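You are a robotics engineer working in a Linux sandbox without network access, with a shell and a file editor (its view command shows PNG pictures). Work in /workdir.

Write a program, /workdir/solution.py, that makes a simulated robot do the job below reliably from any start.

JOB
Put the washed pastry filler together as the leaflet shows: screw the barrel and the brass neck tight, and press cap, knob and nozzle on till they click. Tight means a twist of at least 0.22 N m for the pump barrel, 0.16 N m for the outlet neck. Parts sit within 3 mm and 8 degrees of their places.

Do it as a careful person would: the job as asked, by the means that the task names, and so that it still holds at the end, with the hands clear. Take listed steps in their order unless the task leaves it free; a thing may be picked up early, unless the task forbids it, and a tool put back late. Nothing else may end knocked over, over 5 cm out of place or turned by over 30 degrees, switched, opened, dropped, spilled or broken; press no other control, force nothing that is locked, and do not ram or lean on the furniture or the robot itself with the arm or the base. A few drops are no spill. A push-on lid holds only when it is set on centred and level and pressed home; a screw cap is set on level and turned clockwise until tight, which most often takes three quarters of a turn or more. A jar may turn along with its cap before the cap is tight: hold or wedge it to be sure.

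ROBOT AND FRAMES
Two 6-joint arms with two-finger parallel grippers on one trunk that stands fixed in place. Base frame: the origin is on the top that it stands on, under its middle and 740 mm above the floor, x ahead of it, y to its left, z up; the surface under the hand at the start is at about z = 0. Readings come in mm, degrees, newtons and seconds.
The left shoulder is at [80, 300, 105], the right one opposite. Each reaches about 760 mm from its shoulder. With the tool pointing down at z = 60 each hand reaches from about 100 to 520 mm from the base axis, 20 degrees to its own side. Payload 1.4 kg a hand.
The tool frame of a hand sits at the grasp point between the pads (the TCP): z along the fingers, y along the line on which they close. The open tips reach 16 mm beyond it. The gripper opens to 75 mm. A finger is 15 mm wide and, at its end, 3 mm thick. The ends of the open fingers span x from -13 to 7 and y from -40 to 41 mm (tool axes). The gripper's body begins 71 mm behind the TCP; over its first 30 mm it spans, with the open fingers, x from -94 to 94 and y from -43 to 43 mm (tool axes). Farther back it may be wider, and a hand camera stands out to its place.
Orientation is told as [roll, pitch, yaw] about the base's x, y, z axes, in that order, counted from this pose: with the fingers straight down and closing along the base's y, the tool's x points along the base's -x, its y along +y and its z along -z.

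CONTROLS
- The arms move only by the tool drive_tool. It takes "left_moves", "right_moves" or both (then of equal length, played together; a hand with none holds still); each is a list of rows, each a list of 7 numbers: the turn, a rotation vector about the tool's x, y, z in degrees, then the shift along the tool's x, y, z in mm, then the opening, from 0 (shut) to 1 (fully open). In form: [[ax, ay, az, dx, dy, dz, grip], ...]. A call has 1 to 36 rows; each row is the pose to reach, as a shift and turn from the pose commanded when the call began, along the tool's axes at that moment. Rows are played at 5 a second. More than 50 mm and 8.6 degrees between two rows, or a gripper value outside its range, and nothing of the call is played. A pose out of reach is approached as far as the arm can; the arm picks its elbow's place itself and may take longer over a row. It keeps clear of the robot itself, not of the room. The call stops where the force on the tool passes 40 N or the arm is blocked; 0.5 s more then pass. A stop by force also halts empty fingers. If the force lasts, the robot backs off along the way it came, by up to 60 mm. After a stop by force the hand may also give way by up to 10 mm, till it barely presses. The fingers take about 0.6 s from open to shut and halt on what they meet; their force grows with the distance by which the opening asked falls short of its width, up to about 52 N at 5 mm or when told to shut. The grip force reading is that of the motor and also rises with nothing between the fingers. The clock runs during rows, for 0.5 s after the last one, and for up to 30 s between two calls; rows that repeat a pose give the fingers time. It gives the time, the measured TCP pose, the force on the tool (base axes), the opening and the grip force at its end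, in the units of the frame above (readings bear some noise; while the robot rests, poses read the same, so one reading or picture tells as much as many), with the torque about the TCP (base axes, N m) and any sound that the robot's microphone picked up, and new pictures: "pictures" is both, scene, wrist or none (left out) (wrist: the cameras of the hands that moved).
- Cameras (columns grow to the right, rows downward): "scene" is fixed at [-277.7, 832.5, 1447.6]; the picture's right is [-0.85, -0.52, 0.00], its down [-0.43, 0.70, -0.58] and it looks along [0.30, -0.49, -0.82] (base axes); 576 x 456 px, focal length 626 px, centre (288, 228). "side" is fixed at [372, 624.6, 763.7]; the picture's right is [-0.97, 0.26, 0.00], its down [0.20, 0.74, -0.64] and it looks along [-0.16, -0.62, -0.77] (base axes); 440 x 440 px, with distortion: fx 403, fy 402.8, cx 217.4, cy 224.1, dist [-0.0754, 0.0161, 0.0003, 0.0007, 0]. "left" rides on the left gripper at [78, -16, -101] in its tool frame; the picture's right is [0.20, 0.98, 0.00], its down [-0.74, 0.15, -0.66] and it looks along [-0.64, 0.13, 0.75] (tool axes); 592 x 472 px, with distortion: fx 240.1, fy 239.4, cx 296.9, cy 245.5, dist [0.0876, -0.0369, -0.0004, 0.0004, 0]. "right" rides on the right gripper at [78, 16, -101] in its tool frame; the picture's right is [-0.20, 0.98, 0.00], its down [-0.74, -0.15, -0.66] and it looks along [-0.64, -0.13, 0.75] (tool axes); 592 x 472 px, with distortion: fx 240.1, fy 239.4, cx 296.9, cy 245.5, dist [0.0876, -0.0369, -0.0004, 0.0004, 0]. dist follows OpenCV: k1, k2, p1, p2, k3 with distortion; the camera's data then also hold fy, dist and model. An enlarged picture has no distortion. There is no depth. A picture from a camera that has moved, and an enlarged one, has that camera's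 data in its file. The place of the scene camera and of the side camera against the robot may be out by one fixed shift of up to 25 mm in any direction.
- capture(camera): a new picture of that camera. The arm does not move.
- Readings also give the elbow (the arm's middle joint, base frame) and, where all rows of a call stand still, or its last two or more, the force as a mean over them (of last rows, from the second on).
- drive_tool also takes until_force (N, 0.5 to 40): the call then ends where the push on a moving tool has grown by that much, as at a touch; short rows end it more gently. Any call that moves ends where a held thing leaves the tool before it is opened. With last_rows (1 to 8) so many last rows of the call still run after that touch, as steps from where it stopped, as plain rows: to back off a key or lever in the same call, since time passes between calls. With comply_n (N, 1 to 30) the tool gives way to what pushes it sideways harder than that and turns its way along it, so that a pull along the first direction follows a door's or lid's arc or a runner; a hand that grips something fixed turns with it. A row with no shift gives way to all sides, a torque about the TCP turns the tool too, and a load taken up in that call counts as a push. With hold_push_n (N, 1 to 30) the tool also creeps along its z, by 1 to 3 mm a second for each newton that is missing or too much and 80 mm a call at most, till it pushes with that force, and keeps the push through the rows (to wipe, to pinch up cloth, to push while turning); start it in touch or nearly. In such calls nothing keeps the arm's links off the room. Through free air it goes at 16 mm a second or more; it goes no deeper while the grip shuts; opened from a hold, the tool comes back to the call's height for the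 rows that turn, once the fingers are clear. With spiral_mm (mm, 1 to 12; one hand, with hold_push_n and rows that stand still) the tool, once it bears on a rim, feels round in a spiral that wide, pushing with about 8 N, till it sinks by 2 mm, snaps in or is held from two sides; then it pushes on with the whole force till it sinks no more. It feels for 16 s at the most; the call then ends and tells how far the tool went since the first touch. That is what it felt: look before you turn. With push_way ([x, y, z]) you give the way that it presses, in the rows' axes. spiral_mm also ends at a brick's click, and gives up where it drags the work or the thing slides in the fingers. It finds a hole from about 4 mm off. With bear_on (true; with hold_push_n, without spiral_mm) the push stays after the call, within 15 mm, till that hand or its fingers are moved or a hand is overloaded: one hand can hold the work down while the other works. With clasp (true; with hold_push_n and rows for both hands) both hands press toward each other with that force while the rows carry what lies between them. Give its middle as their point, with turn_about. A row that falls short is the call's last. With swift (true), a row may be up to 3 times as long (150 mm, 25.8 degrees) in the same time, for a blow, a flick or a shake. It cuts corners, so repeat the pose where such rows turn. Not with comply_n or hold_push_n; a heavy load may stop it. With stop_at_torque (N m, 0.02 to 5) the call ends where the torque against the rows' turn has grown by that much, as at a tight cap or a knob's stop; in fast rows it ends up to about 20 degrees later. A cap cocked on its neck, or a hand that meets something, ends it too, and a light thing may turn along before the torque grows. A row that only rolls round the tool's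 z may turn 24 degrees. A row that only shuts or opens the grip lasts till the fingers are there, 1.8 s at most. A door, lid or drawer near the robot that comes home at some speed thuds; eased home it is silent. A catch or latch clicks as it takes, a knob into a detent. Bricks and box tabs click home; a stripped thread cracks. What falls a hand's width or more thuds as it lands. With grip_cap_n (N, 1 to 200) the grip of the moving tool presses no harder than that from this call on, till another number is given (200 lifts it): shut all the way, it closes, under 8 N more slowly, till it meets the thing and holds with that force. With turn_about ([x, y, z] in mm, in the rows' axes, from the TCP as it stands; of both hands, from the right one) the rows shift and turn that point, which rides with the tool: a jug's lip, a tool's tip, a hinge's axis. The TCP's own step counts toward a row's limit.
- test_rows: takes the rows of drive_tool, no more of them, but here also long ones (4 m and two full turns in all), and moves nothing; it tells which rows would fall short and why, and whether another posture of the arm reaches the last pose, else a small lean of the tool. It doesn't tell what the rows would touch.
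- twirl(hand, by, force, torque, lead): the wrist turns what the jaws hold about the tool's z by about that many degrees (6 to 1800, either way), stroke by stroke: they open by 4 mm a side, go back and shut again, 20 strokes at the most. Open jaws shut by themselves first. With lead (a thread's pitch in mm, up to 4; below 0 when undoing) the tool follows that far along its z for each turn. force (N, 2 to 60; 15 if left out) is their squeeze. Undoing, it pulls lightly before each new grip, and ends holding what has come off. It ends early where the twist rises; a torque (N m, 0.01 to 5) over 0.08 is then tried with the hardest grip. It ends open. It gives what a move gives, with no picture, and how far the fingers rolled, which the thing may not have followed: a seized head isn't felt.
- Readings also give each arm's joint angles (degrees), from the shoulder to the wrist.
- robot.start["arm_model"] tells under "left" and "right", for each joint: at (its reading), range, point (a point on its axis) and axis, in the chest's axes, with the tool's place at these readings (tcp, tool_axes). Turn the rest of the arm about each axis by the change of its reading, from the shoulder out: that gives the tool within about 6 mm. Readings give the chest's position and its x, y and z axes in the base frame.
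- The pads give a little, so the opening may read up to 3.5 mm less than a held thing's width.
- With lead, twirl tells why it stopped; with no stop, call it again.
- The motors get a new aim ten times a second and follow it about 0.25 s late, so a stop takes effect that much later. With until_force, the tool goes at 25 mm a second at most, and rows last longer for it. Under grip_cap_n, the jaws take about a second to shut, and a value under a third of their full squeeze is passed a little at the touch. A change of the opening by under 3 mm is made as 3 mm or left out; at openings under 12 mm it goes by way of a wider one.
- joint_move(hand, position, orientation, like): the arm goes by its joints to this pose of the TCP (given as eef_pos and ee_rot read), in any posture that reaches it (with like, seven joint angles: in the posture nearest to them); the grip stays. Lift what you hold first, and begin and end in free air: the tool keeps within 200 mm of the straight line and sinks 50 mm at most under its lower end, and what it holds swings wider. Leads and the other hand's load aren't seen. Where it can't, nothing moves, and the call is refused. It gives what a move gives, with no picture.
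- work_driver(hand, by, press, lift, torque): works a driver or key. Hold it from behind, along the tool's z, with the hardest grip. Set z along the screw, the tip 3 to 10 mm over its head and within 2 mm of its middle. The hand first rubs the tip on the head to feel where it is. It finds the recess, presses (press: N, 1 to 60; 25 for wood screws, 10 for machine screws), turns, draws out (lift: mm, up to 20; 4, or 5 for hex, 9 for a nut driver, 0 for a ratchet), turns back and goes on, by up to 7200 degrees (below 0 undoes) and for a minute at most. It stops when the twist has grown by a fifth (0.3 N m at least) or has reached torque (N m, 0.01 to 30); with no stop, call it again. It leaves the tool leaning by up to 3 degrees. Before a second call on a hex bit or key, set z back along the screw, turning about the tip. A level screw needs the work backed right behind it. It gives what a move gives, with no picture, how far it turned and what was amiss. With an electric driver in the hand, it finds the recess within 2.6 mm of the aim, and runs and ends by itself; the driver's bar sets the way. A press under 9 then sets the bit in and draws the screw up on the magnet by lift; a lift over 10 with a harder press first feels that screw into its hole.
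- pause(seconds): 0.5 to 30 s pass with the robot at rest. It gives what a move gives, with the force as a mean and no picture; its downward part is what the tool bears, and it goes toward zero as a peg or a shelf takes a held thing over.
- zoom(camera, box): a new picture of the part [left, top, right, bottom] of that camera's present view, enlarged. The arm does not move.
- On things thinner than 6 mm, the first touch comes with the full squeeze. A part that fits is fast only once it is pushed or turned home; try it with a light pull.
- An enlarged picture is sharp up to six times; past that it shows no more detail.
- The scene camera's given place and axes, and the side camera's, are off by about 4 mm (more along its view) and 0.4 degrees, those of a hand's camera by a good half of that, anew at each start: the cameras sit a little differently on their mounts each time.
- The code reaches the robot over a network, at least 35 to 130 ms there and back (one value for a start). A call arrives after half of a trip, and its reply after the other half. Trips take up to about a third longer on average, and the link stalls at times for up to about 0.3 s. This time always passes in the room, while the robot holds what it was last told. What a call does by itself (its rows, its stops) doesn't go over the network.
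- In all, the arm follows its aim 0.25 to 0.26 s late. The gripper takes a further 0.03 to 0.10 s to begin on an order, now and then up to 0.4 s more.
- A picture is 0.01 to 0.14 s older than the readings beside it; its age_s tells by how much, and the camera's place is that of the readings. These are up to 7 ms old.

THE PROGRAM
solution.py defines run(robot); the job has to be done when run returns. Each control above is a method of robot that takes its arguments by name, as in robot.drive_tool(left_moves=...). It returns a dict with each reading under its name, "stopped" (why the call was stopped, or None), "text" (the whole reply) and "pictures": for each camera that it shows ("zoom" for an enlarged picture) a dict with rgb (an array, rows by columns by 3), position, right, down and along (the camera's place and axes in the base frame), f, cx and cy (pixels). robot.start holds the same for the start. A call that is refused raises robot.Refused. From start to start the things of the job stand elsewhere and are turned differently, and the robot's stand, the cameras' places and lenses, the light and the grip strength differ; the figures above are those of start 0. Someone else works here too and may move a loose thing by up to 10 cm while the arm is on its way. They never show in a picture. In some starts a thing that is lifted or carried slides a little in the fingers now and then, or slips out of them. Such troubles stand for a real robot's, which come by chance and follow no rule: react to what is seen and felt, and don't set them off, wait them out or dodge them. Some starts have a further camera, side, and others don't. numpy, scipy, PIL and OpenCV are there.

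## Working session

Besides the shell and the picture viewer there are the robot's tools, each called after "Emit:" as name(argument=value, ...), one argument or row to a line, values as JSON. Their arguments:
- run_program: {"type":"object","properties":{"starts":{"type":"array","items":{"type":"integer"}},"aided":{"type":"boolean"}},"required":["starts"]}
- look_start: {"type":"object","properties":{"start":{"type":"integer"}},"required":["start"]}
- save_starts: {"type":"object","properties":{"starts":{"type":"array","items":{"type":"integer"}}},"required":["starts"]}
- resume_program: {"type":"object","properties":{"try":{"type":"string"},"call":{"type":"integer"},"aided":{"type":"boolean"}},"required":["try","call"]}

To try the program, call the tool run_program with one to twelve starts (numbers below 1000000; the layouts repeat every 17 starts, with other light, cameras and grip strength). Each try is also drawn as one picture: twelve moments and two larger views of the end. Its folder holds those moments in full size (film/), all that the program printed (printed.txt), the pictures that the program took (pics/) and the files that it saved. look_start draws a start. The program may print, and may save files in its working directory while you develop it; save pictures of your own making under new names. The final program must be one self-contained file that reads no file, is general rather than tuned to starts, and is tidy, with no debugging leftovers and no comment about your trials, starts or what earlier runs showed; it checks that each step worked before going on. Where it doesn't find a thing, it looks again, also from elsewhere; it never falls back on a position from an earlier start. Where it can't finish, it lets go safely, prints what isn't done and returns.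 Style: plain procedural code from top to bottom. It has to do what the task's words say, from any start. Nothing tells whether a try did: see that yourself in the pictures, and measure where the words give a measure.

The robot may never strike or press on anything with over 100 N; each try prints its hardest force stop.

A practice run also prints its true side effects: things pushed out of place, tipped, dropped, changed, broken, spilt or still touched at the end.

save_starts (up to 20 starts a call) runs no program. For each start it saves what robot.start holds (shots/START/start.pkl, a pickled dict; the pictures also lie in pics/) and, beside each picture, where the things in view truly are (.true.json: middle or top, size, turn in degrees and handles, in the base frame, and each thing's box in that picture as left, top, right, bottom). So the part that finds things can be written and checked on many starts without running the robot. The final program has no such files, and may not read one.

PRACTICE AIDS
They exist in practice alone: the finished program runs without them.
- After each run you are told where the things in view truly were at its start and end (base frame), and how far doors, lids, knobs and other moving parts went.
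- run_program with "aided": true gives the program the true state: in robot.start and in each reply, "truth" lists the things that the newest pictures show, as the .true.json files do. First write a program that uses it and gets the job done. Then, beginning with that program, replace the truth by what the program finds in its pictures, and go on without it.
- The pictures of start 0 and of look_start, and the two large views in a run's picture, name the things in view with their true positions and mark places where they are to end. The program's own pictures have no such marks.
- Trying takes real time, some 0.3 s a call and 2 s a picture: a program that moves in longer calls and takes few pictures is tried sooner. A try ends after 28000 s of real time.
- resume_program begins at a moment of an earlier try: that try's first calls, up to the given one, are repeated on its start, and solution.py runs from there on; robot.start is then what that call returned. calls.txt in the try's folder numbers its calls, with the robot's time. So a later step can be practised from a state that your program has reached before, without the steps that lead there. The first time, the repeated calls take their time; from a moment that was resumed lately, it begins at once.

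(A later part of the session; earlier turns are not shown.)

```bash
cd /workdir && cat src/e_room.py src/f_move.py src/g_survey.py
```

```text
# ---------------------------------------------------------------- keeping clear

def finger_balls():
    out = []
    for z in (14.5, 10, 5, -1, -7, -14, -23, -34, -48):
        r = np.interp(-z, (-16, 12, 50), (3, 7, 23)) / 2
        back = np.interp(-z, (-16, 12, 32, 48), (-5, -30, -55, -98))
        out += [(x, r, z, r) for x in np.linspace(7 - r, back + r, 4 if z > -20 else 5)]
    return np.array(out)


FINGER_BALLS = finger_balls()
PALM_BALLS = np.array([(x, y, -72, 16) for x in (-5, -25, -45, -65, -83) for y in (-32, -11, 11, 32)]
                      + [(-44, 0, -100, 33), (-44, 0, -130, 33), (-82, 0, -92, 19), (0, 0, -112, 16), (25, 0, -112, 18), (50, 0, -112, 22)])
LINK_BALLS = ((1, (0, 0, 90), 45), (1, (0, 0, 180), 45), (2, (0, 0, 0), 50), (2, (70, 0, 55), 40), (2, (160, 0, 60), 35),
              (3, (0, 0, 0), 45), (3, (50, 0, -60), 42), (4, (0, 0, 0), 40))
# The room round both feet that the robot keeps its hands out of, seen from either foot.
FEET = shape([([(0, -64), (78, -64), (78, 80), (0, 80)], (0, y)) for y in (-600, 0, 600)],
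             [np.add(block(46, 117, -64, -14), (0, y, 0)) for y in (-600, 0, 600)])
PARK = {name: np.array([side * 60, -25, 95, 70, 0, 0.0]) for name, side in zip(HANDS, (1, -1))}


def hand_balls(arm, gap):
    """Centres and radii of balls that fill the gripper, in the tool's frame, for one opening or for many."""
    balls = np.r_[FINGER_BALLS, FINGER_BALLS * [1, -1, 1, 1], PALM_BALLS, [[84, arm.mount[1, 3], -106, 25]]]
    sides = np.r_[np.repeat([0.5, -0.5], len(FINGER_BALLS)), np.zeros(len(PALM_BALLS) + 1)]
    return balls + np.multiply.outer(gap, np.outer(sides, [0, 1, 0, 0]))


def link_balls(w, arm, q):
    frames = chain(q + joint_errors(w, arm, q))
    foot = foot_pose(w, arm)
    centres = np.concatenate([carry(foot @ frames[link], [at]) for link, at, _ in LINK_BALLS], -2)
    return foot @ frames[-1], centres, np.array([ball[2] for ball in LINK_BALLS], float)


def room_round(w, centres, radii):
    """For each set of balls, the smallest gap to the table and to the things on it."""
    gaps = centres[..., 2] - radii
    if w.base.T is not None:
        gaps = np.minimum(gaps, WALL - (centres - w.base.T[:3, 3]) @ w.base.T[:3, 1] - radii)
    for thing in w.things.values():
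        if thing.T is not None and not thing.holder:
            T = place_of(w, thing)
            near = np.nonzero(centres[..., 2] - radii < carry(T, thing.body.skin)[:, 2].max() + 40)
            points = carry(inverse(T), centres[near])
            close = ((points > thing.body.low - 40 - radii[near[1], None]) & (points < thing.body.high + 40 + radii[near[1], None])).all(1)
            near = near[0][close], near[1][close]
            gaps[near] = np.minimum(gaps[near], distance_to(thing.body, points[close]) - radii[near[1]])
    return gaps


def room_to_itself(q, balls):
    """For each posture, the gap between the hand and the arms' feet, or between its camera and its upper arm."""
    frames = chain(q)
    centres, radii = carry(frames[-1], balls[..., :3]), np.broadcast_to(balls[..., 3], (len(q), balls.shape[-2]))
    camera = carry(inverse(frames[1]), centres[:, -1:])[:, 0]
    gaps = length(camera - np.clip(camera, 0, 264 * UP)) - radii[:, -1] - 42
    near = length(frames[-1][:, :2, 3] - np.round(frames[-1][:, :2, 3] / 600) * (0, 600)) < 280
    to_feet = distance_to(FEET, centres[near, :-1].reshape(-1, 3)).reshape(radii[near, :-1].shape) - radii[near, :-1]
    gaps[near] = np.minimum(gaps[near], to_feet.min(1))
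    return gaps


def clearance(w, arm, q, gap=None):
    """For each posture, the smallest gap between the arm and everything else, 40 at the most.

    With no opening given, it is for the hand as it is, with what it holds and the other arm where it stands."""
    T, links, link_radii = link_balls(w, arm, q)
    balls = hand_balls(arm, arm.gap if gap is None else gap)
    own = room_to_itself(q, balls)
    if gap is None and arm.load:
        points = carry(arm.load.T, arm.load.body.skin)
        balls = np.r_[balls, np.c_[points, np.zeros(len(points))]]
    centres = np.concatenate([carry(T, balls[..., :3]), links], 1)
    radii = np.r_[balls.reshape(-1, *balls.shape[-2:])[0, :, 3], link_radii]
    gaps = np.minimum(room_round(w, centres, radii).min(1), own)
    if gap is None:
        other = w.arms[HANDS[arm.name == 'left']]
        tool, places, sizes = link_balls(w, other, other.q)
        for centre, size in (*zip(places, sizes + 10), (carry(tool, [-20, 0, -60]), 125)):
            gaps = np.minimum(gaps, (length(centres[:, ::-1][:, ::2] - centre) - radii[::-1][::2]).min(1) - size)
    return np.minimum(gaps, 40)


def route(w, arm, goal, margin):
    """Postures that lead to the goal through free air, or None. The margin shrinks toward ends that have less."""
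    ends = np.array([arm.q, goal])
    tools = link_balls(w, arm, ends)[0]
    lifts = [[0, -8, 0, 0, 0, 0], [0, -18, 0, 0, 0, 0], [0, -8, -14, 14, 0, 0], [0, -32, 8, 0, 0, 0], [0, -20, -20, 20, 0, 0]]
    strays = np.random.default_rng(0).normal([0, -12, 0, 0, 0, 0], [20, 14, 18, 25, 25, 25], (30, 6))
    nodes = np.r_[np.clip(ends[:, None] + np.r_[lifts, strays], LOW + 3, HIGH - 3).reshape(-1, 6),
                  [[q[0], -15, 85, 70, 0, q[5]] for q in ends],
                  *[joints_for(w, arm, shift(0, 0, up) @ tools @ shift(0, 0, -back)) for up, back in ((40, 0), (100, 0), (20, 50))]]
    limit = np.minimum(clearance(w, arm, ends) - 1.5, margin)

    def free(qs):
        away = length(link_balls(w, arm, qs)[0][:, None, :3, 3] - tools[:, :3, 3])
        return clearance(w, arm, qs) > np.minimum((limit + 0.2 * away).min(1), margin)

    nodes = nodes[joint_room(nodes) > 0]
    nodes = np.r_[ends, nodes[free(nodes)]]
    costs, passed = length((nodes[:, None] - nodes) * [1.5, 1.5, 1, 0.7, 0.5, 0.3]) + 3, set()
    for _ in range(250):
        onward, path = dijkstra(costs, indices=1, return_predecessors=True)[1], [0]
        while path[-1] > 1 or len(path) == 1:
            path.append(onward[path[-1]])
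        if path[-1] < 0:
            break
        for a, b in zip(path, path[1:]):
            if (a, b) not in passed and not free(np.array(waypoints(nodes[a], [nodes[b]], 12, 5))).all():
                costs[[a, b]] += 2
                costs[:, [a, b]] += 2
                costs[a, b] = costs[b, a] = np.inf
                break
            passed.add((a, b))
        else:
            return list(nodes[path[1:]])
    return None


def views_of(w, arm, target, distance, slant=12, floor=0, avoid=()):
    """Postures from which the camera sees the target well, best first; avoid lists directions that were tried."""
    bearing, lean, roll, far, aim = np.random.default_rng(0).uniform([0, 0, 0, -0.25, 14], [360, 70, 360, 0.7, 32], (14000, 5)).T
    cameras = shift(*target) @ turn(2, bearing) @ turn(1, lean) @ shift(0, 0, distance * np.exp(far)) @ turn(0, 180) @ turn(2, roll) @ turn(0, -aim)
    tools = cameras @ inverse(arm.mount)
    q = joints_for(w, arm, tools)
    cost = np.abs(lean - slant) + 70 * np.abs(far) + 0.5 * np.abs(aim - 25) + 0.12 * length(q - arm.q) + 0.15 * np.abs(q[:, 4])
    for way in avoid:
        cost += 1.5 * np.maximum(35 - angle_between(cameras[:, :3, 3] - target, way), 0)
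    best = np.nonzero(joint_room(q) > 3)[0]
    balls = hand_balls(arm, 75)
    best = best[(carry(tools[best], balls[:, :3])[..., 2] - balls[:, 3]).min(1, initial=999) > floor]
    for thing in w.things.values():
        if thing.T is not None and not thing.holder and length(middle_of(w, thing) - target) > 15:
            back = inverse(place_of(w, thing))
            cost[best] += 60 * hidden_by(thing.body, carry(back, cameras[best, :3, 3]), carry(back, target + 3 * UP))
    for batch in np.array_split(best[np.argsort(cost[best])][:600], 10):
        yield from q[batch[clearance(w, arm, q[batch]) > 22]] if len(batch) else ()


# ---------------------------------------------------------------- moving

class Slipped(Exception):
    """The held part has left the fingers."""


def holds(arm, width):
    return max(width - 6, 0.4 * width) < arm.gap < width + 3


def waypoints(start, goals, step=40, swing=8):
    """The joint angles of the rows that lead through the goals."""
    out = []
    for goal in goals:
        n = 1
        while True:
            qs = start + (goal - start) * np.linspace(0, 1, n + 1)[:, None]
            T = chain(qs)[-1]
            moves = inverse(T[:-1]) @ T[1:]
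            angles = np.degrees(np.arccos(np.clip((np.trace(moves, axis1=1, axis2=2) - 2) / 2, -1, 1)))
            excess = max(length(moves[:, :3, 3]).max() / step, angles.max() / swing)
            if excess <= 1:
                break
            n = int(n * excess) + 1
        out += list(qs[1:])
        start = goal
    return out


def drive(w, arm, goals, grip=None, rest=1, step=40, **options):
    """Leads the joints through the goals. Their aim runs a little ahead, to make up for friction. Returns the last reply."""
    arm.grip = arm.grip if grip is None else float(np.clip(grip / 75, 0, 1))
    before, aims, passed = arm.aim - arm.lead, [arm.aim], [arm.q, *goals[:-1]]
    for goal in goals:
        arm.lead = np.clip(arm.lead + 0.3 * (goal - before), np.minimum(arm.lead, -0.55 * LAG), np.maximum(arm.lead, 0.55 * LAG))
        aims.append(goal + arm.lead)
        before = goal
    path = waypoints(arm.aim, aims[1:], step) + aims[-1:] * rest
    for i in range(0, len(path), 36):
        rows = [[*np.roll(unscrew(inverse(chain(arm.aim)[-1]) @ T), 3).tolist(), arm.grip] for T in chain(np.array(path[i:i + 36]))[-1]]
        reply = read(w, w.robot.drive_tool(**{arm.name + '_moves': rows}, **options))
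        arm.aim = arm.q + arm.lead if reply['stopped'] else path[i:i + 36][-1]
        if reply['stopped']:
            break
    for move in np.diff([*passed, arm.q], axis=0):
        arm.way = np.clip(arm.way + move / 0.14, -1, 1)
    if arm.load and not arm.gap > 0.4 * arm.width:
        put(w, arm.load, at_rest(w, arm.load.body, np.eye(4), middle_of(w, arm.load)), [0] * 6)
        arm.load = None
        raise Slipped
    return reply


def in_reach(postures):
    """The postures up to the first one that the arm can't take."""
    return list(takewhile(lambda q: joint_room(q) > -1.5, postures))


def settle(arm, gain=0.65):
    """In free air, learns how far the joints trail their aim."""
    lag = arm.aim - arm.q
    excess = lag - np.clip(lag, -1.3 * LAG, 1.3 * LAG)
    arm.aim, arm.lead = arm.aim - excess, arm.lead + gain * (lag - excess - arm.lead)


def aim_pose(w, arm):
    """Where the tool would be if nothing held it up."""
    return tool_pose(w, arm, arm.aim - arm.lead)


def slide(w, arm, T, step=10, **options):
    """Moves the tool in a straight line to T, as far as the arm reaches."""
    here = aim_pose(w, arm)
    move = unscrew(inverse(here) @ T)
    count = int(max(length(move[:3]) / step, length(move[3:]) / 5)) + 1
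    q = joints_for(w, arm, np.array([here @ screw(move * (i + 1) / count) for i in range(count)]))
    return drive(w, arm, in_reach(q), **options)


def miss(w, arm, T):
    """How far the tool is from T, along the world's axes."""
    return tool_pose(w, arm)[:3, 3] - T[:3, 3]


def reach(w, arm, T, within=0.9, tries=4, **options):
    """Slides the tool to T through free air and makes good what it falls short. Says whether it got there."""
    for _ in range(tries):
        if slide(w, arm, T, **options)['stopped'] or length(miss(w, arm, T)) > 10:
            return False
        settle(arm)
        log('   reach', miss(w, arm, T))  #DEV
        if length(miss(w, arm, T) * [1, 1, 0.6]) < within:
            break
    return length(miss(w, arm, T)) < 2 + within


def travel(w, arm, goal):
    """Takes the arm to a posture through free air, gently if it carries something. Says whether it got there."""
    way = route(w, arm, goal, 20) or route(w, arm, goal, 6) if joint_room(goal) > -1.5 else None
    if way is None:
        log('no route', arm.q, goal)  #DEV
        return False
    stopped = drive(w, arm, way, step=14 if arm.load else 40)['stopped']
    settle(arm, 1)
    return not stopped and length(arm.q - goal) < 8


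def take_turn(w, arm):
    """Parks the other arm, so that this one has the table to itself."""
    other = w.arms[HANDS[arm.name == 'left']]
    if length(other.q - PARK[other.name]) > 10 and not travel(w, other, PARK[other.name]):
        drive(w, other, [other.q - [0, 20, 0, 0, 0, 0], PARK[other.name]])


def go_and_see(w, arm, target, distance, **wishes):
    """Takes the arm's camera to a view of the target. Says whether it got there."""
    return any(travel(w, arm, q) for q in islice(views_of(w, arm, target, distance, **wishes), 6))


def zoom_box(w, arm, target, half):
    """The box of the camera's view that shows so many mm round the target."""
    at = carry(inverse(camera_pose(w, arm)), target)
    size = np.clip(half * arm.lens.focal[1] / at[2] * 2 / arm.lens.size[1], 0.2, 0.99) * arm.lens.size
    corner = np.clip(project(arm.lens, at)[0] - size / 2, 0, arm.lens.size - size)
    return np.r_[corner, corner + size]


# ---------------------------------------------------------------- looking round

def nearest_arm(w, point):
    return min(w.arms.values(), key=lambda arm: length(arm.foot[:2, 3] - point[:2]))


def look(w, arm, target, half):
    """An enlarged picture of the target, by which the arm takes its bearings on the base and the boards."""
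    pic = picture(w, arm, zoom_box(w, arm, target, half))
    marks = [t for t in w.things.values() if t.T is not None and (t.name in FIXTURES[:3] or t.fitted)]
    pic.marks = [t.name for t in marks if getattr(follow(w, pic, t), 'good', False)]
    return pic


def flat(T):
    return shift(T[0, 3], T[1, 3], 0) @ turn(2, np.degrees(np.arctan2(T[1, 0], T[0, 0])))


def first_glance(w):
    """Rough poses of the base and of both boards, from pictures taken high over the table."""
    pics = []
    for arm, side in zip(w.arms.values(), (1, -1)):
        drive(w, arm, [arm.q - [0, 15, 0, 0, 0, 0]])
        for swing, gap in ((-45, 24), (-10, 50), (25, 75)):
            drive(w, arm, [np.array([side * swing, -22, 102, 85, 0, 0.0])], grip=gap)
            pics.append(picture(w, arm))
            follow_fingers(w, picture(w, arm, [198, 140, 395, 297]))
        drive(w, arm, [PARK[arm.name]])
    boards = []
    for score, T in guesses(w, w.things['pump board'], pics, [(350, 0)], 700):
        if score > 0.3 and all(length(T[:3, 3] - other[:3, 3]) > 220 for other in boards):
            boards.append(T)
    centre = np.mean([T[:2, 3] for T in boards[:2]], 0) if len(boards) > 1 else (350, 0)
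    return [T for _, T in guesses(w, w.base, pics, [centre], 160 if len(boards) > 1 else 600)[:1]], boards[:2]


def pin_down(w, arm, names, near):
    """Tells which of the fixtures stands near a point, and sets the arm's bearings by it."""
    tried = []
    for _ in range(3):
        if go_and_see(w, arm, near, 320, floor=150, avoid=tried):
            pic = picture(w, arm, zoom_box(w, arm, near, 190))
            tried.append(pic.pose[:3, 3] - near)
            seen = []
            for thing in map(w.things.get, names):
                kept = thing.T, w.P.copy()
                seen.append((find(w, thing, [pic], [near], 140), thing.T, thing))
                thing.T, w.P = kept
            log('pin', arm.name, [(t.name, round(s, 2)) for s, _, t in seen])  #DEV
            score, T, thing = max(seen, key=lambda item: item[0])
            if score:
                if thing.T is None:
                    put(w, thing, flat(T), [30, 30, 0.1, 0.05, 0.05, 8])
                if getattr(follow(w, pic, thing, least=0.3, start=inverse(pic.pose) @ T), 'good', False):
                    return True
    return False


def find_fixtures(w):
    """Finds the base, the boards and the leaflet that stands behind the base. Says whether the base was found."""
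    bases, boards = first_glance(w)
    if not bases:
        return False
    leaflet = w.things['leaflet']

    def behind(T):
        return flat(T) @ turn(2, 180 * (T[:2, 1] @ T[:2, 3] < 0)) @ shift(0, 255, 0)

    put(w, leaflet, behind(bases[0]), [0] * 6)
    for arm in sorted(w.arms.values(), key=lambda arm: length(arm.foot[:3, 3] - bases[0][:3, 3])):
        take_turn(w, arm)
        if not pin_down(w, arm, ['base'], bases[0][:3, 3] + 30 * UP):
            return False
        put(w, leaflet, behind(w.base.T), [30, 12, 0.1, 0.05, 0.05, 2])
        for T in boards:
            if nearest_arm(w, T[:3, 3] - bases[0][:3, 3]) is arm:
                pin_down(w, arm, [name for name in FIXTURES[1:3] if w.things[name].T is None], T[:3, 3])
    return True


def sweep(w, spots, times, most):
    """Pictures that show each of the spots so many times, taken by the nearer arm."""
    pics = []
    spots = spots[room_round(w, spots[:, None] + 8 * UP, np.zeros(1))[:, 0] > 0]
    need = np.full(len(spots), float(times))
    near = np.exp(-(length(spots[:, None] - spots) / 130) ** 2)
    mine = {name: np.array([nearest_arm(w, spot).name == name for spot in spots]) for name in HANDS}
    for arm in w.arms.values():
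        for _ in range(most):
            wish = near @ (need * mine[arm.name]) ** 2
            if wish.max() < 2.5:
                break
            take_turn(w, arm)
            target = spots[wish.argmax()]
            if go_and_see(w, arm, target, 320, floor=150, avoid=[pic.pose[:3, 3] - target for pic in pics[-2:]]):
                pic = look(w, arm, target, 190)
                local = carry(inverse(pic.pose), spots)
                need -= project(pic.lens, local)[1] & ~in_front(blockers_of(w, pic, None), local) & (length(local) < 550)
                pic.from_base = inverse(w.base.T) @ pic.pose
                pics.append(pic)
            need = np.maximum(need - 0.4 * near[wish.argmax()], 0)
    for pic in pics:
        pic.pose = w.base.T @ pic.from_base
    return pics


def table_spots(w, along=700, ahead=WALL - 25, behind=425):
    """Spots within reach on the table: so far to either side of the base, toward the wall and toward the robot."""
    spots = np.stack(np.meshgrid(np.arange(-along, along + 1, 50), np.arange(-behind, ahead + 1, 50), 20), -1)
    spots = carry(w.base.T, spots.reshape(-1, 3))
    return spots[[length(spot - nearest_arm(w, spot).foot[:3, 3]) < 750 for spot in spots]]


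def survey(w):
    """Finds the loose parts round the base and the boards."""
    pics = [pic for pic in sweep(w, table_spots(w, 450, 200, 200), 3, 8) if pic.marks]
    dump(w, pics)  #DEV
    leaflet, guess = w.things['leaflet'], w.things['leaflet'].T
    if not best_of(w, leaflet, [guess @ shift(x, 0, 0) for x in (0, -45, 45, -90, 90)], pics, [18, 12, 0.1, 0.05, 0.05, 2], 0.3):
        put(w, leaflet, guess, [0] * 6)
    for name in NAMES[len(FIXTURES):]:
        score = find(w, w.things[name], pics, table_spots(w, 450, 200, 250), 50, 0.3)
        log(name, score, true_error(w, w.things[name]))  #DEV
```

```bash
cd /workdir && cat src/h_plan.py src/i_handle.py
```

```text
# ---------------------------------------------------------------- choosing grips

def leaflet_step(name, on, x, entry, release, home, lean, squeeze, finish):
    return Bag(name=name, on=on, x=x, entry=entry, release=release, home=home, lean=lean, squeeze=squeeze, finish=finish)


# The part, what takes it and where along the base; the heights of its lower end as it meets that, is let go
# and is home; how far the hand may lean, how hard it squeezes, and what makes the part fast.
STEPS = [leaflet_step(*row) for row in (
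    ('ball', 'base', IN, 50, 50, 19, 35, 15, 'set'),
    ('ball 2', 'base', OUT, 50, 50, 19, 35, 15, 'set'),
    ('cage', 'base', IN, 50, 32, 21, 60, 200, 'set'),
    ('gasket', 'base', PUMP, 50, 51, 34, 25, 5, 'sweep'),
    ('barrel', 'base', PUMP, 50, 45, 38.5, 60, 200, 'screw'),
    ('neck', 'base', OUT, 50, 45, 39.5, 60, 200, 'screw'),
    ('piston', 'barrel', PUMP, 113.5, 40, 39, 60, 200, 'set'),
    ('cap', 'piston', PUMP, 144, 104, 104, 50, 200, 'press'),
    ('knob', 'piston', PUMP, 153.5, 141.5, 141.5, 60, 200, 'press'),
    ('nozzle', 'neck', OUT, 84.5, 73, 72.5, 60, 200, 'press'),
    ('collar', 'nozzle', OUT, 127.5, 74.5, 72.5, 50, 20, 'set'),
    ('hopper', 'base', IN, 50, 40, 39, 45, 200, 'set'),
    ('cover', 'hopper', IN, 127, 121.5, 121, 50, 200, 'set'))]
HOVER = 20

# Where the fingers may pinch each kind: heights along its axis, the width there, the stretch that has
# this width, how far the pinch lies off the axis, and whether the part can be fitted in that grip.
PINCHES = {
    'ball': [([8], 16, (8, 8), 0, True)],
    'cage': [([38, 32, 26], 13, (20, 46), 0, True), ([9], 24, (0, 16), 0, False)],
    'gasket': [([2.6, 3.3, 4], 39, (0, 5), 0, True)],
    'barrel': [([62, 50], 40, (0, 75), 0, True), ([35, 15], 40, (0, 75), 0, False)],
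    'neck': [([23], 32, (11, 33), 0, True), ([40], 16, (33, 45), 0, False), ([4], 24, (0, 11), 0, False)],
    'piston': [([92, 86], 10, (14, 113), 0, True), ([65, 35], 10, (14, 113), 0, False), ([7], 29, (0, 14), 0, False)],
    'cap': [([8], 49, (0, 16), 0, True)],
    'knob': [([13], 32, (6, 20), 0, True)],
    'nozzle': [([12, 16], 23, (0, 20), 0, True)],
    'collar': [([7], 54, (0, 13), 0, True)],
    'hopper': [([77], 3.3, (44, 88), side * 36.2, True) for side in (1, -1)],
    'cover': [([21], 18, (10, 29), 0, True)],
}
LEANS = np.array([0, 10, 20, 30, 37, 44, 51, 58, 66, 90, 114, 122, 129, 136, 143, 150, 165])
SPINS, FINE_SPINS = np.arange(0, 360, 15), np.arange(0, 360, 3)
SPARES = (17, 7)
SLANTS = (0, -12, 12)
LYING = {'cage': 98, 'piston': 95, 'nozzle': 101}


def grips_of(arm, thing):
    """All grips on a thing, as poses of the tool in its frame, apart from the spin about its axis."""
    out = []
    for heights, width, (low, high), aside, final in PINCHES[thing.kind]:
        blade = thing.kind == 'cage' and final
        aheads = {14: 0} if thing.kind == 'gasket' else {3: 0, 7: 0, 11: 0, 13.5: 0, 15.5: 0} if blade else {3: 0, 7: 0, 11: 0, 13.5: 30}
        for height, lean, ahead in product(heights, np.r_[-LEANS[:0:-1], LEANS, 180], aheads):
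            G = shift(0, aside, height) @ turn(1, lean + 180) @ shift(1, 0, -ahead)
            x, _, z = carry(inverse(G), np.outer(np.arange(low, high + 0.5), UP)).T
            touch = ((z < 16) & (z > -12) & (x < 7) & (x > np.interp(z, (-12, 16), (-29, -4.4)))).sum()
            balls = hand_balls(arm, width + 3 + 2 * bool(aside))
            if (distance_to(thing.body, carry(G, balls[:, :3])) > balls[:, 3] - 0.5).all():
                cost = 60 / (touch + 4) + 0.25 * ahead + 0.03 * abs(height - thing.body.middle[2]) + aheads[ahead]
                out.append((G, width, lean, cost, final))
    for lean, ahead in product((-90, 90), (5, 9, 12)) if thing.kind in ('cage', 'neck', 'knob', 'nozzle') else ():
        out.append((pose(at=thing.body.middle) @ turn(1, lean + 180) @ turn(2, 90) @ shift(1, 0, -ahead), thing.body.high[2], lean, 12 + ahead, False))
    return Bag(**dict(zip(('G', 'width', 'lean', 'cost', 'final'), map(np.array, zip(*out)))))


def grip_costs(w, arm, T, G, opening, lift, spins=SPINS, slack=0):
    """The cost of each grip at each spin on a thing at T; endless where the arm can't take it and go straight up by the lift.

    Slack eases the margins, for a grip that came out a little off the planned one."""
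    tools = (T @ turn(2, spins)) @ G[:, None]
    costs = np.full(tools.shape[:2], np.inf)
    corners = [(x, y, z) for x, z in ((7, 16), (-98, -50), (98, -95)) for y in (-3, 3)]
    g, s = np.nonzero(carry(tools, corners)[..., 2].min(-1) > -slack)
    q = joints_for(w, arm, tools[g, s])
    ok = joint_room(q) > 2 - slack
    g, s, q = g[ok], s[ok], q[ok]
    room = np.minimum(joint_room(q), joint_room(joints_for(w, arm, shift(0, 0, np.broadcast_to(lift, len(G))[g]) @ tools[g, s])) + 1 + slack)
    ok = np.nonzero(room > 2 - slack)[0]
    for part in np.array_split(ok, len(ok) // 500 + 1) if len(ok) else ():
        gaps = clearance(w, arm, q[part], opening[g[part]])
        cost = np.interp(gaps, (-2, 0.8, 2, 5, 20), (130, 12, 5, 2, 0.4)) + 25 / np.maximum(room[part], 0.5) + 0.03 * np.abs(q[part, 4]) + 0.01 * np.abs(q[part, 5])
        cost += 0.06 * np.maximum(length(tools[g[part], s[part], :2, 3] - arm.foot[:2, 3]) - 420, 0)
        costs[g[part], s[part]] = np.where(gaps > 0.8 - slack, cost, np.inf)
    return costs


def pick_costs(w, arm, thing, grips, spins):
    """The costs of taking a thing where it lies, by how far the fingers open, grip and spin, and those spins."""
    spins = spins + np.degrees(np.arctan2(thing.T[2, 1], thing.T[2, 0]))
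    costs = np.array([grip_costs(w, arm, thing.T, grips.G, grips.width + spare, 45, spins, 1.5) + 30 / spare for spare in SPARES])
    if thing.kind == 'cage':
        costs += 6 * np.abs(np.sin(np.radians(spins)))
    return costs + grips.cost[:, None] + 25 * np.abs((thing.T @ turn(2, spins))[:, 2, 1]), spins


def rest_costs(w, arm, rest, G, width, slack=0):
    """The costs of setting a thing down, by how far it leans as it is let go, grip and spin."""
    return np.array([grip_costs(w, arm, shift(0, 0, abs(slant) / 6) @ rest.T, G @ turn(1, slant), width + 14, 45, rest.spins, slack) + abs(slant)
                     for slant in SLANTS])


def seat_pose(w, step, height):
    """The pose of a step's part with its lower end at this height over the table, in line with what takes it."""
    at = carry(w.base.T, [step.x, 0, height])
    if step.on != 'base':
        T = place_of(w, w.things[step.on])
        at = T[:3, 3] + T[:3, 2] * min(height - T[2, 3], w.things[step.on].body.high[2])
    return pose(w.base.T[:3, :3], [at[0], at[1], height])


def approach(step):
    """The heights at which a part stops over its seat to be lined up. The hopper passes over the cage's stem first."""
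    return step.entry + np.array((17 + HOVER, 17 + 4, 4) if step.name == 'hopper' else (HOVER, 4))


def seat_costs(w, arm, thing, step, G, width, spins=SPINS, slack=0):
    """The cost of fitting the part with each grip at each spin."""
    lean = angle_between(-G[:, :3, 2], UP)
    costs = np.full((len(G), len(spins)), np.inf)
    ok = lean < step.lean + 3 * slack
    lift = np.maximum(approach(step)[0] - step.release, thing.body.high[2] + 18 - G[ok, 2, 3])
    costs[ok] = grip_costs(w, arm, seat_pose(w, step, step.release), G[ok], width[ok] + 10, lift, spins, slack)
    return costs + 0.12 * lean[:, None]


def free_spots(w, thing, count):
    """Places on the bare table with room round them, among the things that are known to stand on it."""
    known = np.concatenate([carry(t.T, t.body.skin)[:, :2] for t in map(w.things.get, FIXTURES) if t.T is not None])
    hull = ConvexHull(known).equations
    spots = grid_round((350, 0), 10, 20, 30).reshape(-1, 3)
    spots = spots[((spots[:, :2] @ hull[:, :2].T + hull[:, 2]).max(1) < -20) & (spots[:, 0] > 110)]
    room = np.full(len(spots), 90.0)
    for other in w.things.values():
        if other.T is not None and other is not thing and not other.holder:
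            room = np.minimum(room, distance_to(other.body, carry(inverse(place_of(w, other)), spots)))
    wish, out = room - 0.04 * length(spots - w.base.T[:3, 3]), []
    for _ in range(count):
        if room[wish.argmax()] > thing.body.size + 12:
            out.append(spots[wish.argmax()])
        wish -= 60 * np.exp(-(length(spots - spots[wish.argmax()]) / 80) ** 2)
    return out


def plan_grip(w, thing, step):
    """The best arm and grip to take a thing with, and where it may be set down for a better grip."""
    arms = list(w.arms.values())
    grips = grips_of(arms[0], thing)
    for spins in (SPINS, FINE_SPINS):
        picks = [pick_costs(w, arm, thing, grips, spins) for arm in arms]
        first = np.array([costs.min((0, 2)) for costs, _ in picks])
        first += [[5 * thing.tried.count((arm.name, lean)) ** 2 for lean in grips.lean] for arm in arms]
        if first.min() < 35:
            break
    kept, thing.T = thing.T, None
    last = np.array([seat_costs(w, arm, thing, step, grips.G, grips.width).min(1) for arm in arms]) + np.where(grips.final, 0, np.inf)
    onward, rests = last, []
    for turns, enough in (([np.eye(4)], 45), (turn(2, np.arange(0, 360, 45)) @ turn(1, LYING.get(thing.kind, 90)), 55)):
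        if (first + onward).min() > enough and np.isfinite(first).any():
            for spot, rot in product(free_spots(w, thing, 8 if len(turns) == 1 else 5), turns):
                rests.append(Bag(T=at_rest(w, thing.body, rot, spot), spins=SPINS if len(turns) == 1 else np.array([0, 180])))
                rests[-1].costs = np.array([rest_costs(w, arm, rests[-1], grips.G, grips.width).min(2) for arm in arms])
            for _ in range(3):
                for rest in rests:
                    rest.value = (rest.costs[:, 0] + grips.cost + onward).min() + 20 + 5 * len(thing.tried)
                onward = np.min([last] + [rest.costs.min(1) + rest.value for rest in rests], 0)
    thing.T = kept
    a, g = np.unravel_index((first + onward).argmin(), first.shape)
    log('plan', thing.name, arms[a].name, 'lean', grips.lean[g], 'G', grips.G[g][:3, 3], 'first', first[a, g], 'last', last[a, g], 'onward', onward[a, g], len(rests))  #DEV
    if not np.isfinite(first[a, g] + onward[a, g]):
        return None
    costs, spins = picks[a]
    spare, spin = np.unravel_index(costs[:, g].argmin(), costs[:, g].shape)
    thing.tried.append((arms[a].name, grips.lean[g]))
    for rest in rests:
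        rest.spins = rest.spins - spins[spin]
    return Bag(arm=arms[a], G=turn(2, spins[spin]) @ grips.G[g], width=grips.width[g], opening=grips.width[g] + SPARES[spare],
               direct=last[a, g] <= onward[a, g], rests=rests)


# ---------------------------------------------------------------- taking and setting down

def seen(w, pic, thing, **options):
    found = follow(w, pic, thing, least=0.27, **options)
    log('  see', thing.name, found and (found.match, found.share, found.surprise, found.step), len(pic.marks), true_error(w, thing))  #DEV
    snap(w, pic, thing.name)  #DEV
    return bool(found and found.good)


def close_looks(w, point, distance, half, slants):
    """Pictures of a place from several sides."""
    arm, pics = nearest_arm(w, point), []
    take_turn(w, arm)
    for slant in slants:
        if go_and_see(w, arm, point, distance, slant=slant, avoid=[pic.pose[:3, 3] - point for pic in pics]):
            pics.append(look(w, arm, point, half))
    return pics


def look_alikes(thing):
    """The pose of a thing, and those that are easily taken for it."""
    if thing.kind == 'cage':
        return [thing.T @ turn(2, spin) for spin in (0, 45, 90, 135)]
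    return [thing.T] + [upside_down(thing.body, thing.T)] * (thing.kind in ('knob', 'cap', 'collar', 'neck'))


def examine(w, thing):
    """Finds out from close by exactly how a loose thing lies. Says whether it is there."""
    point, known = middle_of(w, thing), [thing.T]
    pics = close_looks(w, point, 170 + thing.body.size, 70 + thing.body.size, (15, 45))
    if pics and find(w, thing, pics, [point], 30):
        known += look_alikes(thing)
    score = best_of(w, thing, known, pics, [3, 3, 3, 7, 7, 15], 0.35)
    if score and thing.kind == 'barrel': log('ribs', ribs(w, pics, thing))  #DEV
    if score and thing.kind == 'barrel' and ribs(w, pics, thing) < 0:
        put(w, thing, upside_down(thing.body, thing.T), [1.2, 1.2, 1.2, 3, 3, 6])
    log('inspect', thing.name, point, score, true_error(w, thing))  #DEV
    for i, pic in enumerate(pics): snap(w, pic, thing.name + '_i%d' % i)  #DEV
    if score:
        lowest = min(carry(thing.T, thing.body.skin), key=lambda corner: corner[2])
        thing.T = shift(0, 0, np.clip(ground_at(w, lowest) - lowest[2], 0, 4) * (thing.kind != 'ball')) @ thing.T
    return bool(score)


def inspect(w, thing):
    """Finds out how a loose thing lies; searches in wider and wider rings if it is gone. Says whether it was found."""
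    point = middle_of(w, w.base if thing.T is None else thing)
    if thing.T is not None and examine(w, thing):
        return True
    spots = table_spots(w)
    away = length((spots - point)[:, :2])
    for near, far in ((0, 170), (140, 400), (370, 2000), (0, 400)):
        ring, thing.not_at = spots[(away >= near) & (away < far)], []
        pics = sweep(w, ring, 3, 8) if len(ring) else []
        log('search', thing.name, near, far, len(pics), TRUE.get(thing.name))  #DEV
        dump(w, pics, 'search%d' % DEV.n)  #DEV
        while pics and len(thing.not_at) < 3 and find(w, thing, pics, ring, 40, 0.3):
            place = middle_of(w, thing)
            if examine(w, thing):
                thing.not_at = []
                return True
            thing.not_at.append(place)
    return False


def set_fingers(w, arm, gap, squeeze=200):
    return drive(w, arm, [], grip=gap, rest=3, grip_cap_n=squeeze)


def pick(w, thing, plan, squeeze):
    """Takes a thing and lifts it. Says whether it is in the hand."""
    arm = plan.arm
    take_turn(w, arm)
    set_fingers(w, arm, plan.opening)
    if not travel(w, arm, joints_for(w, arm, shift(0, 0, 45) @ thing.T @ plan.G)):
        return False
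    for heights in ((45, 20), (0,)):
        there = seen(w, look(w, arm, middle_of(w, thing), thing.body.size + 30), thing)
        if not (there and all(reach(w, arm, shift(0, 0, height) @ thing.T @ plan.G, 0.9 + height / 30, until_force=22) for height in heights)):
            slide(w, arm, shift(0, 0, 45) @ thing.T @ plan.G)
            return False
    off = unscrew(inverse(thing.T @ plan.G) @ tool_pose(w, arm))
    log('  close', thing.name, off)  #DEV
    set_fingers(w, arm, 0, squeeze)
    if thing.kind == 'cage' and plan.width < 20:
        # The flat stem turns between the fingers until they hold its faces or its edges.
        plan.width, spin = (4, 0) if arm.gap < 7 else (13, 90)
        plan.G = turn(2, spin - np.degrees(np.arctan2(-plan.G[0, 1], plan.G[1, 1]))) @ plan.G
    log('  gap', arm.gap, plan.width)  #DEV
    if holds(arm, plan.width):
        put(w, thing, inverse(plan.G @ screw(off * [1, 0, 1, 0, 1, 0])), [2, 0.5, 2, 2, 5, 2], holder=arm)
        arm.load, arm.width = thing, plan.width
    else:
        set_fingers(w, arm, plan.opening)
    slide(w, arm, shift(0, 0, 45) @ tool_pose(w, arm))
    shake(w, arm)
    if arm.load:
        look_in_hand(w, arm, middle_of(w, thing))
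    return bool(arm.load)


def shake(w, arm, degrees=0.25):
    """Allows for the arm's bending under a load that has changed."""
    w.P[arm.slots[LOCAL], arm.slots[LOCAL]] += degrees ** 2


def loosen(w, arm, degrees):
    """Forgets the play of the joints, and takes it to be at least so wide."""
    slots = arm.slots[PLAY]
    w.x[slots] = w.P[slots] = w.P[:, slots] = 0
    w.P[slots, slots] = np.maximum(SPREAD[PLAY], degrees) ** 2


def slid_pose(w, pic, thing):
    """Where a held part sits if the picture clearly shows it slid down or swung round between the pads; else None."""
    tool, blockers, marks = tool_pose(w, thing.holder), blockers_of(w, pic, thing), []
    for fall, swing in ((0, 0), (6, 0), (12, 0), (18, 0), (25, 0), (4, -15), (4, 15), (8, -35), (8, 35)):
        T = pose(at=8 * UP - fall * tool[2, :3] * [1, 0, 1]) @ turn(1, swing) @ shift(0, 0, -8) @ thing.T
        doubt = spread_about(inverse(T) @ shift(0, 0, 8), [2.5, 0.7, 2.5, 1.5, 5, 1.5])
        found = fit(pic, thing.body, thing.colour, inverse(pic.pose) @ tool @ T, doubt, blockers)
        marks.append((found.match * min(found.share / 0.6, 1), T @ screw(found.step)) if found else (0, None))
        if marks[0][0] > 0.66:
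            return None
    log('  slid?', np.array([mark for mark, _ in marks]))  #DEV
    mark, T = max(marks, key=lambda pair: pair[0])
    return T if mark > max(marks[0][0] + 0.06, 0.3) else None


def look_in_hand(w, arm, target):
    """Looks how the part sits in the fingers, and where the hand is."""
    thing = arm.load
    pic = look(w, arm, target, thing.body.size + 40)
    T = slid_pose(w, pic, thing)
    if T is not None:
        log('SLID', unscrew(T @ inverse(thing.T)))  #DEV
        put(w, thing, T, [1.5, 0.5, 1.5, 1.5, 3, 1.5], holder=arm)
    for spread in ([0.5, 0.1, 0.5, 0.3, 1.5, 0.3], [4, 1, 4, 3, 15, 3]):
        unsettle(w, thing, spread)
        if seen(w, pic, thing):
            break


def let_go(w, arm, spare, lift):
    """Opens the fingers and draws the hand up."""
    put(w, arm.load, place_of(w, arm.load), [1.5, 1.5, 2, 4, 4, 4])
    arm.load = None
    set_fingers(w, arm, arm.width + spare)
    shake(w, arm)
    slide(w, arm, shift(0, 0, lift) @ tool_pose(w, arm))


def set_down(w, arm, rests):
    """Stands or lays the held part where it can be taken again with a better grip."""
    thing, G = arm.load, inverse(arm.load.T)
    costs = [rest_costs(w, arm, rest, G[None], np.array([arm.width]), 2.5)[:, 0] + rest.value for rest in rests]
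    for i in np.argsort([cost.min() for cost in costs])[:4]:
        slant, spin = np.unravel_index(costs[i].argmin(), costs[i].shape)
        T = shift(0, 0, abs(SLANTS[slant]) / 6) @ rests[i].T @ turn(2, rests[i].spins[spin])
        log('  set down', T[:3, 3], SLANTS[slant], costs[i].min())  #DEV
        if np.isfinite(costs[i].min()) and travel(w, arm, joints_for(w, arm, shift(0, 0, 45) @ T @ G @ turn(1, SLANTS[slant]))):
            look_in_hand(w, arm, middle_of(w, thing))
            lower(w, arm, T @ inverse(thing.T) @ turn(1, SLANTS[slant]))
            return True
    return False


def lower(w, arm, goal):
    """Takes the tool straight over or under the goal, until the held part rests on the ground, and lets go."""
    points = carry(goal @ arm.load.T, arm.load.body.skin)
    tips = carry(goal, [(x, y * arm.gap / 2, 16) for x in (-4.4, 7) for y in (-1, 1)])
    depth = min(points[:, 2].min(), tips[:, 2].min() - 1) - ground_at(w, points.mean(0))
    reach(w, arm, shift(0, 0, 8 - depth) @ goal, until_force=22)
    slide(w, arm, shift(0, 0, -1 - depth) @ goal, step=3, until_force=15)
    let_go(w, arm, 14, 45)


def put_back(w, arm, T):
    """Lays the held part on a free spot, tilted as it lay at T."""
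    thing = arm.load
    rests = [Bag(T=at_rest(w, thing.body, turn(2, yaw) @ pose(T[:3, :3]), spot), spins=np.zeros(1), value=0)
             for spot in free_spots(w, thing, 8) for yaw in range(0, 360, 30)]
    slide(w, arm, shift(0, 0, 20) @ tool_pose(w, arm))
    if not set_down(w, arm, rests):
        goal = T @ inverse(thing.T)
        lower(w, arm, goal if travel(w, arm, joints_for(w, arm, shift(0, 0, 45) @ goal)) else tool_pose(w, arm))
```

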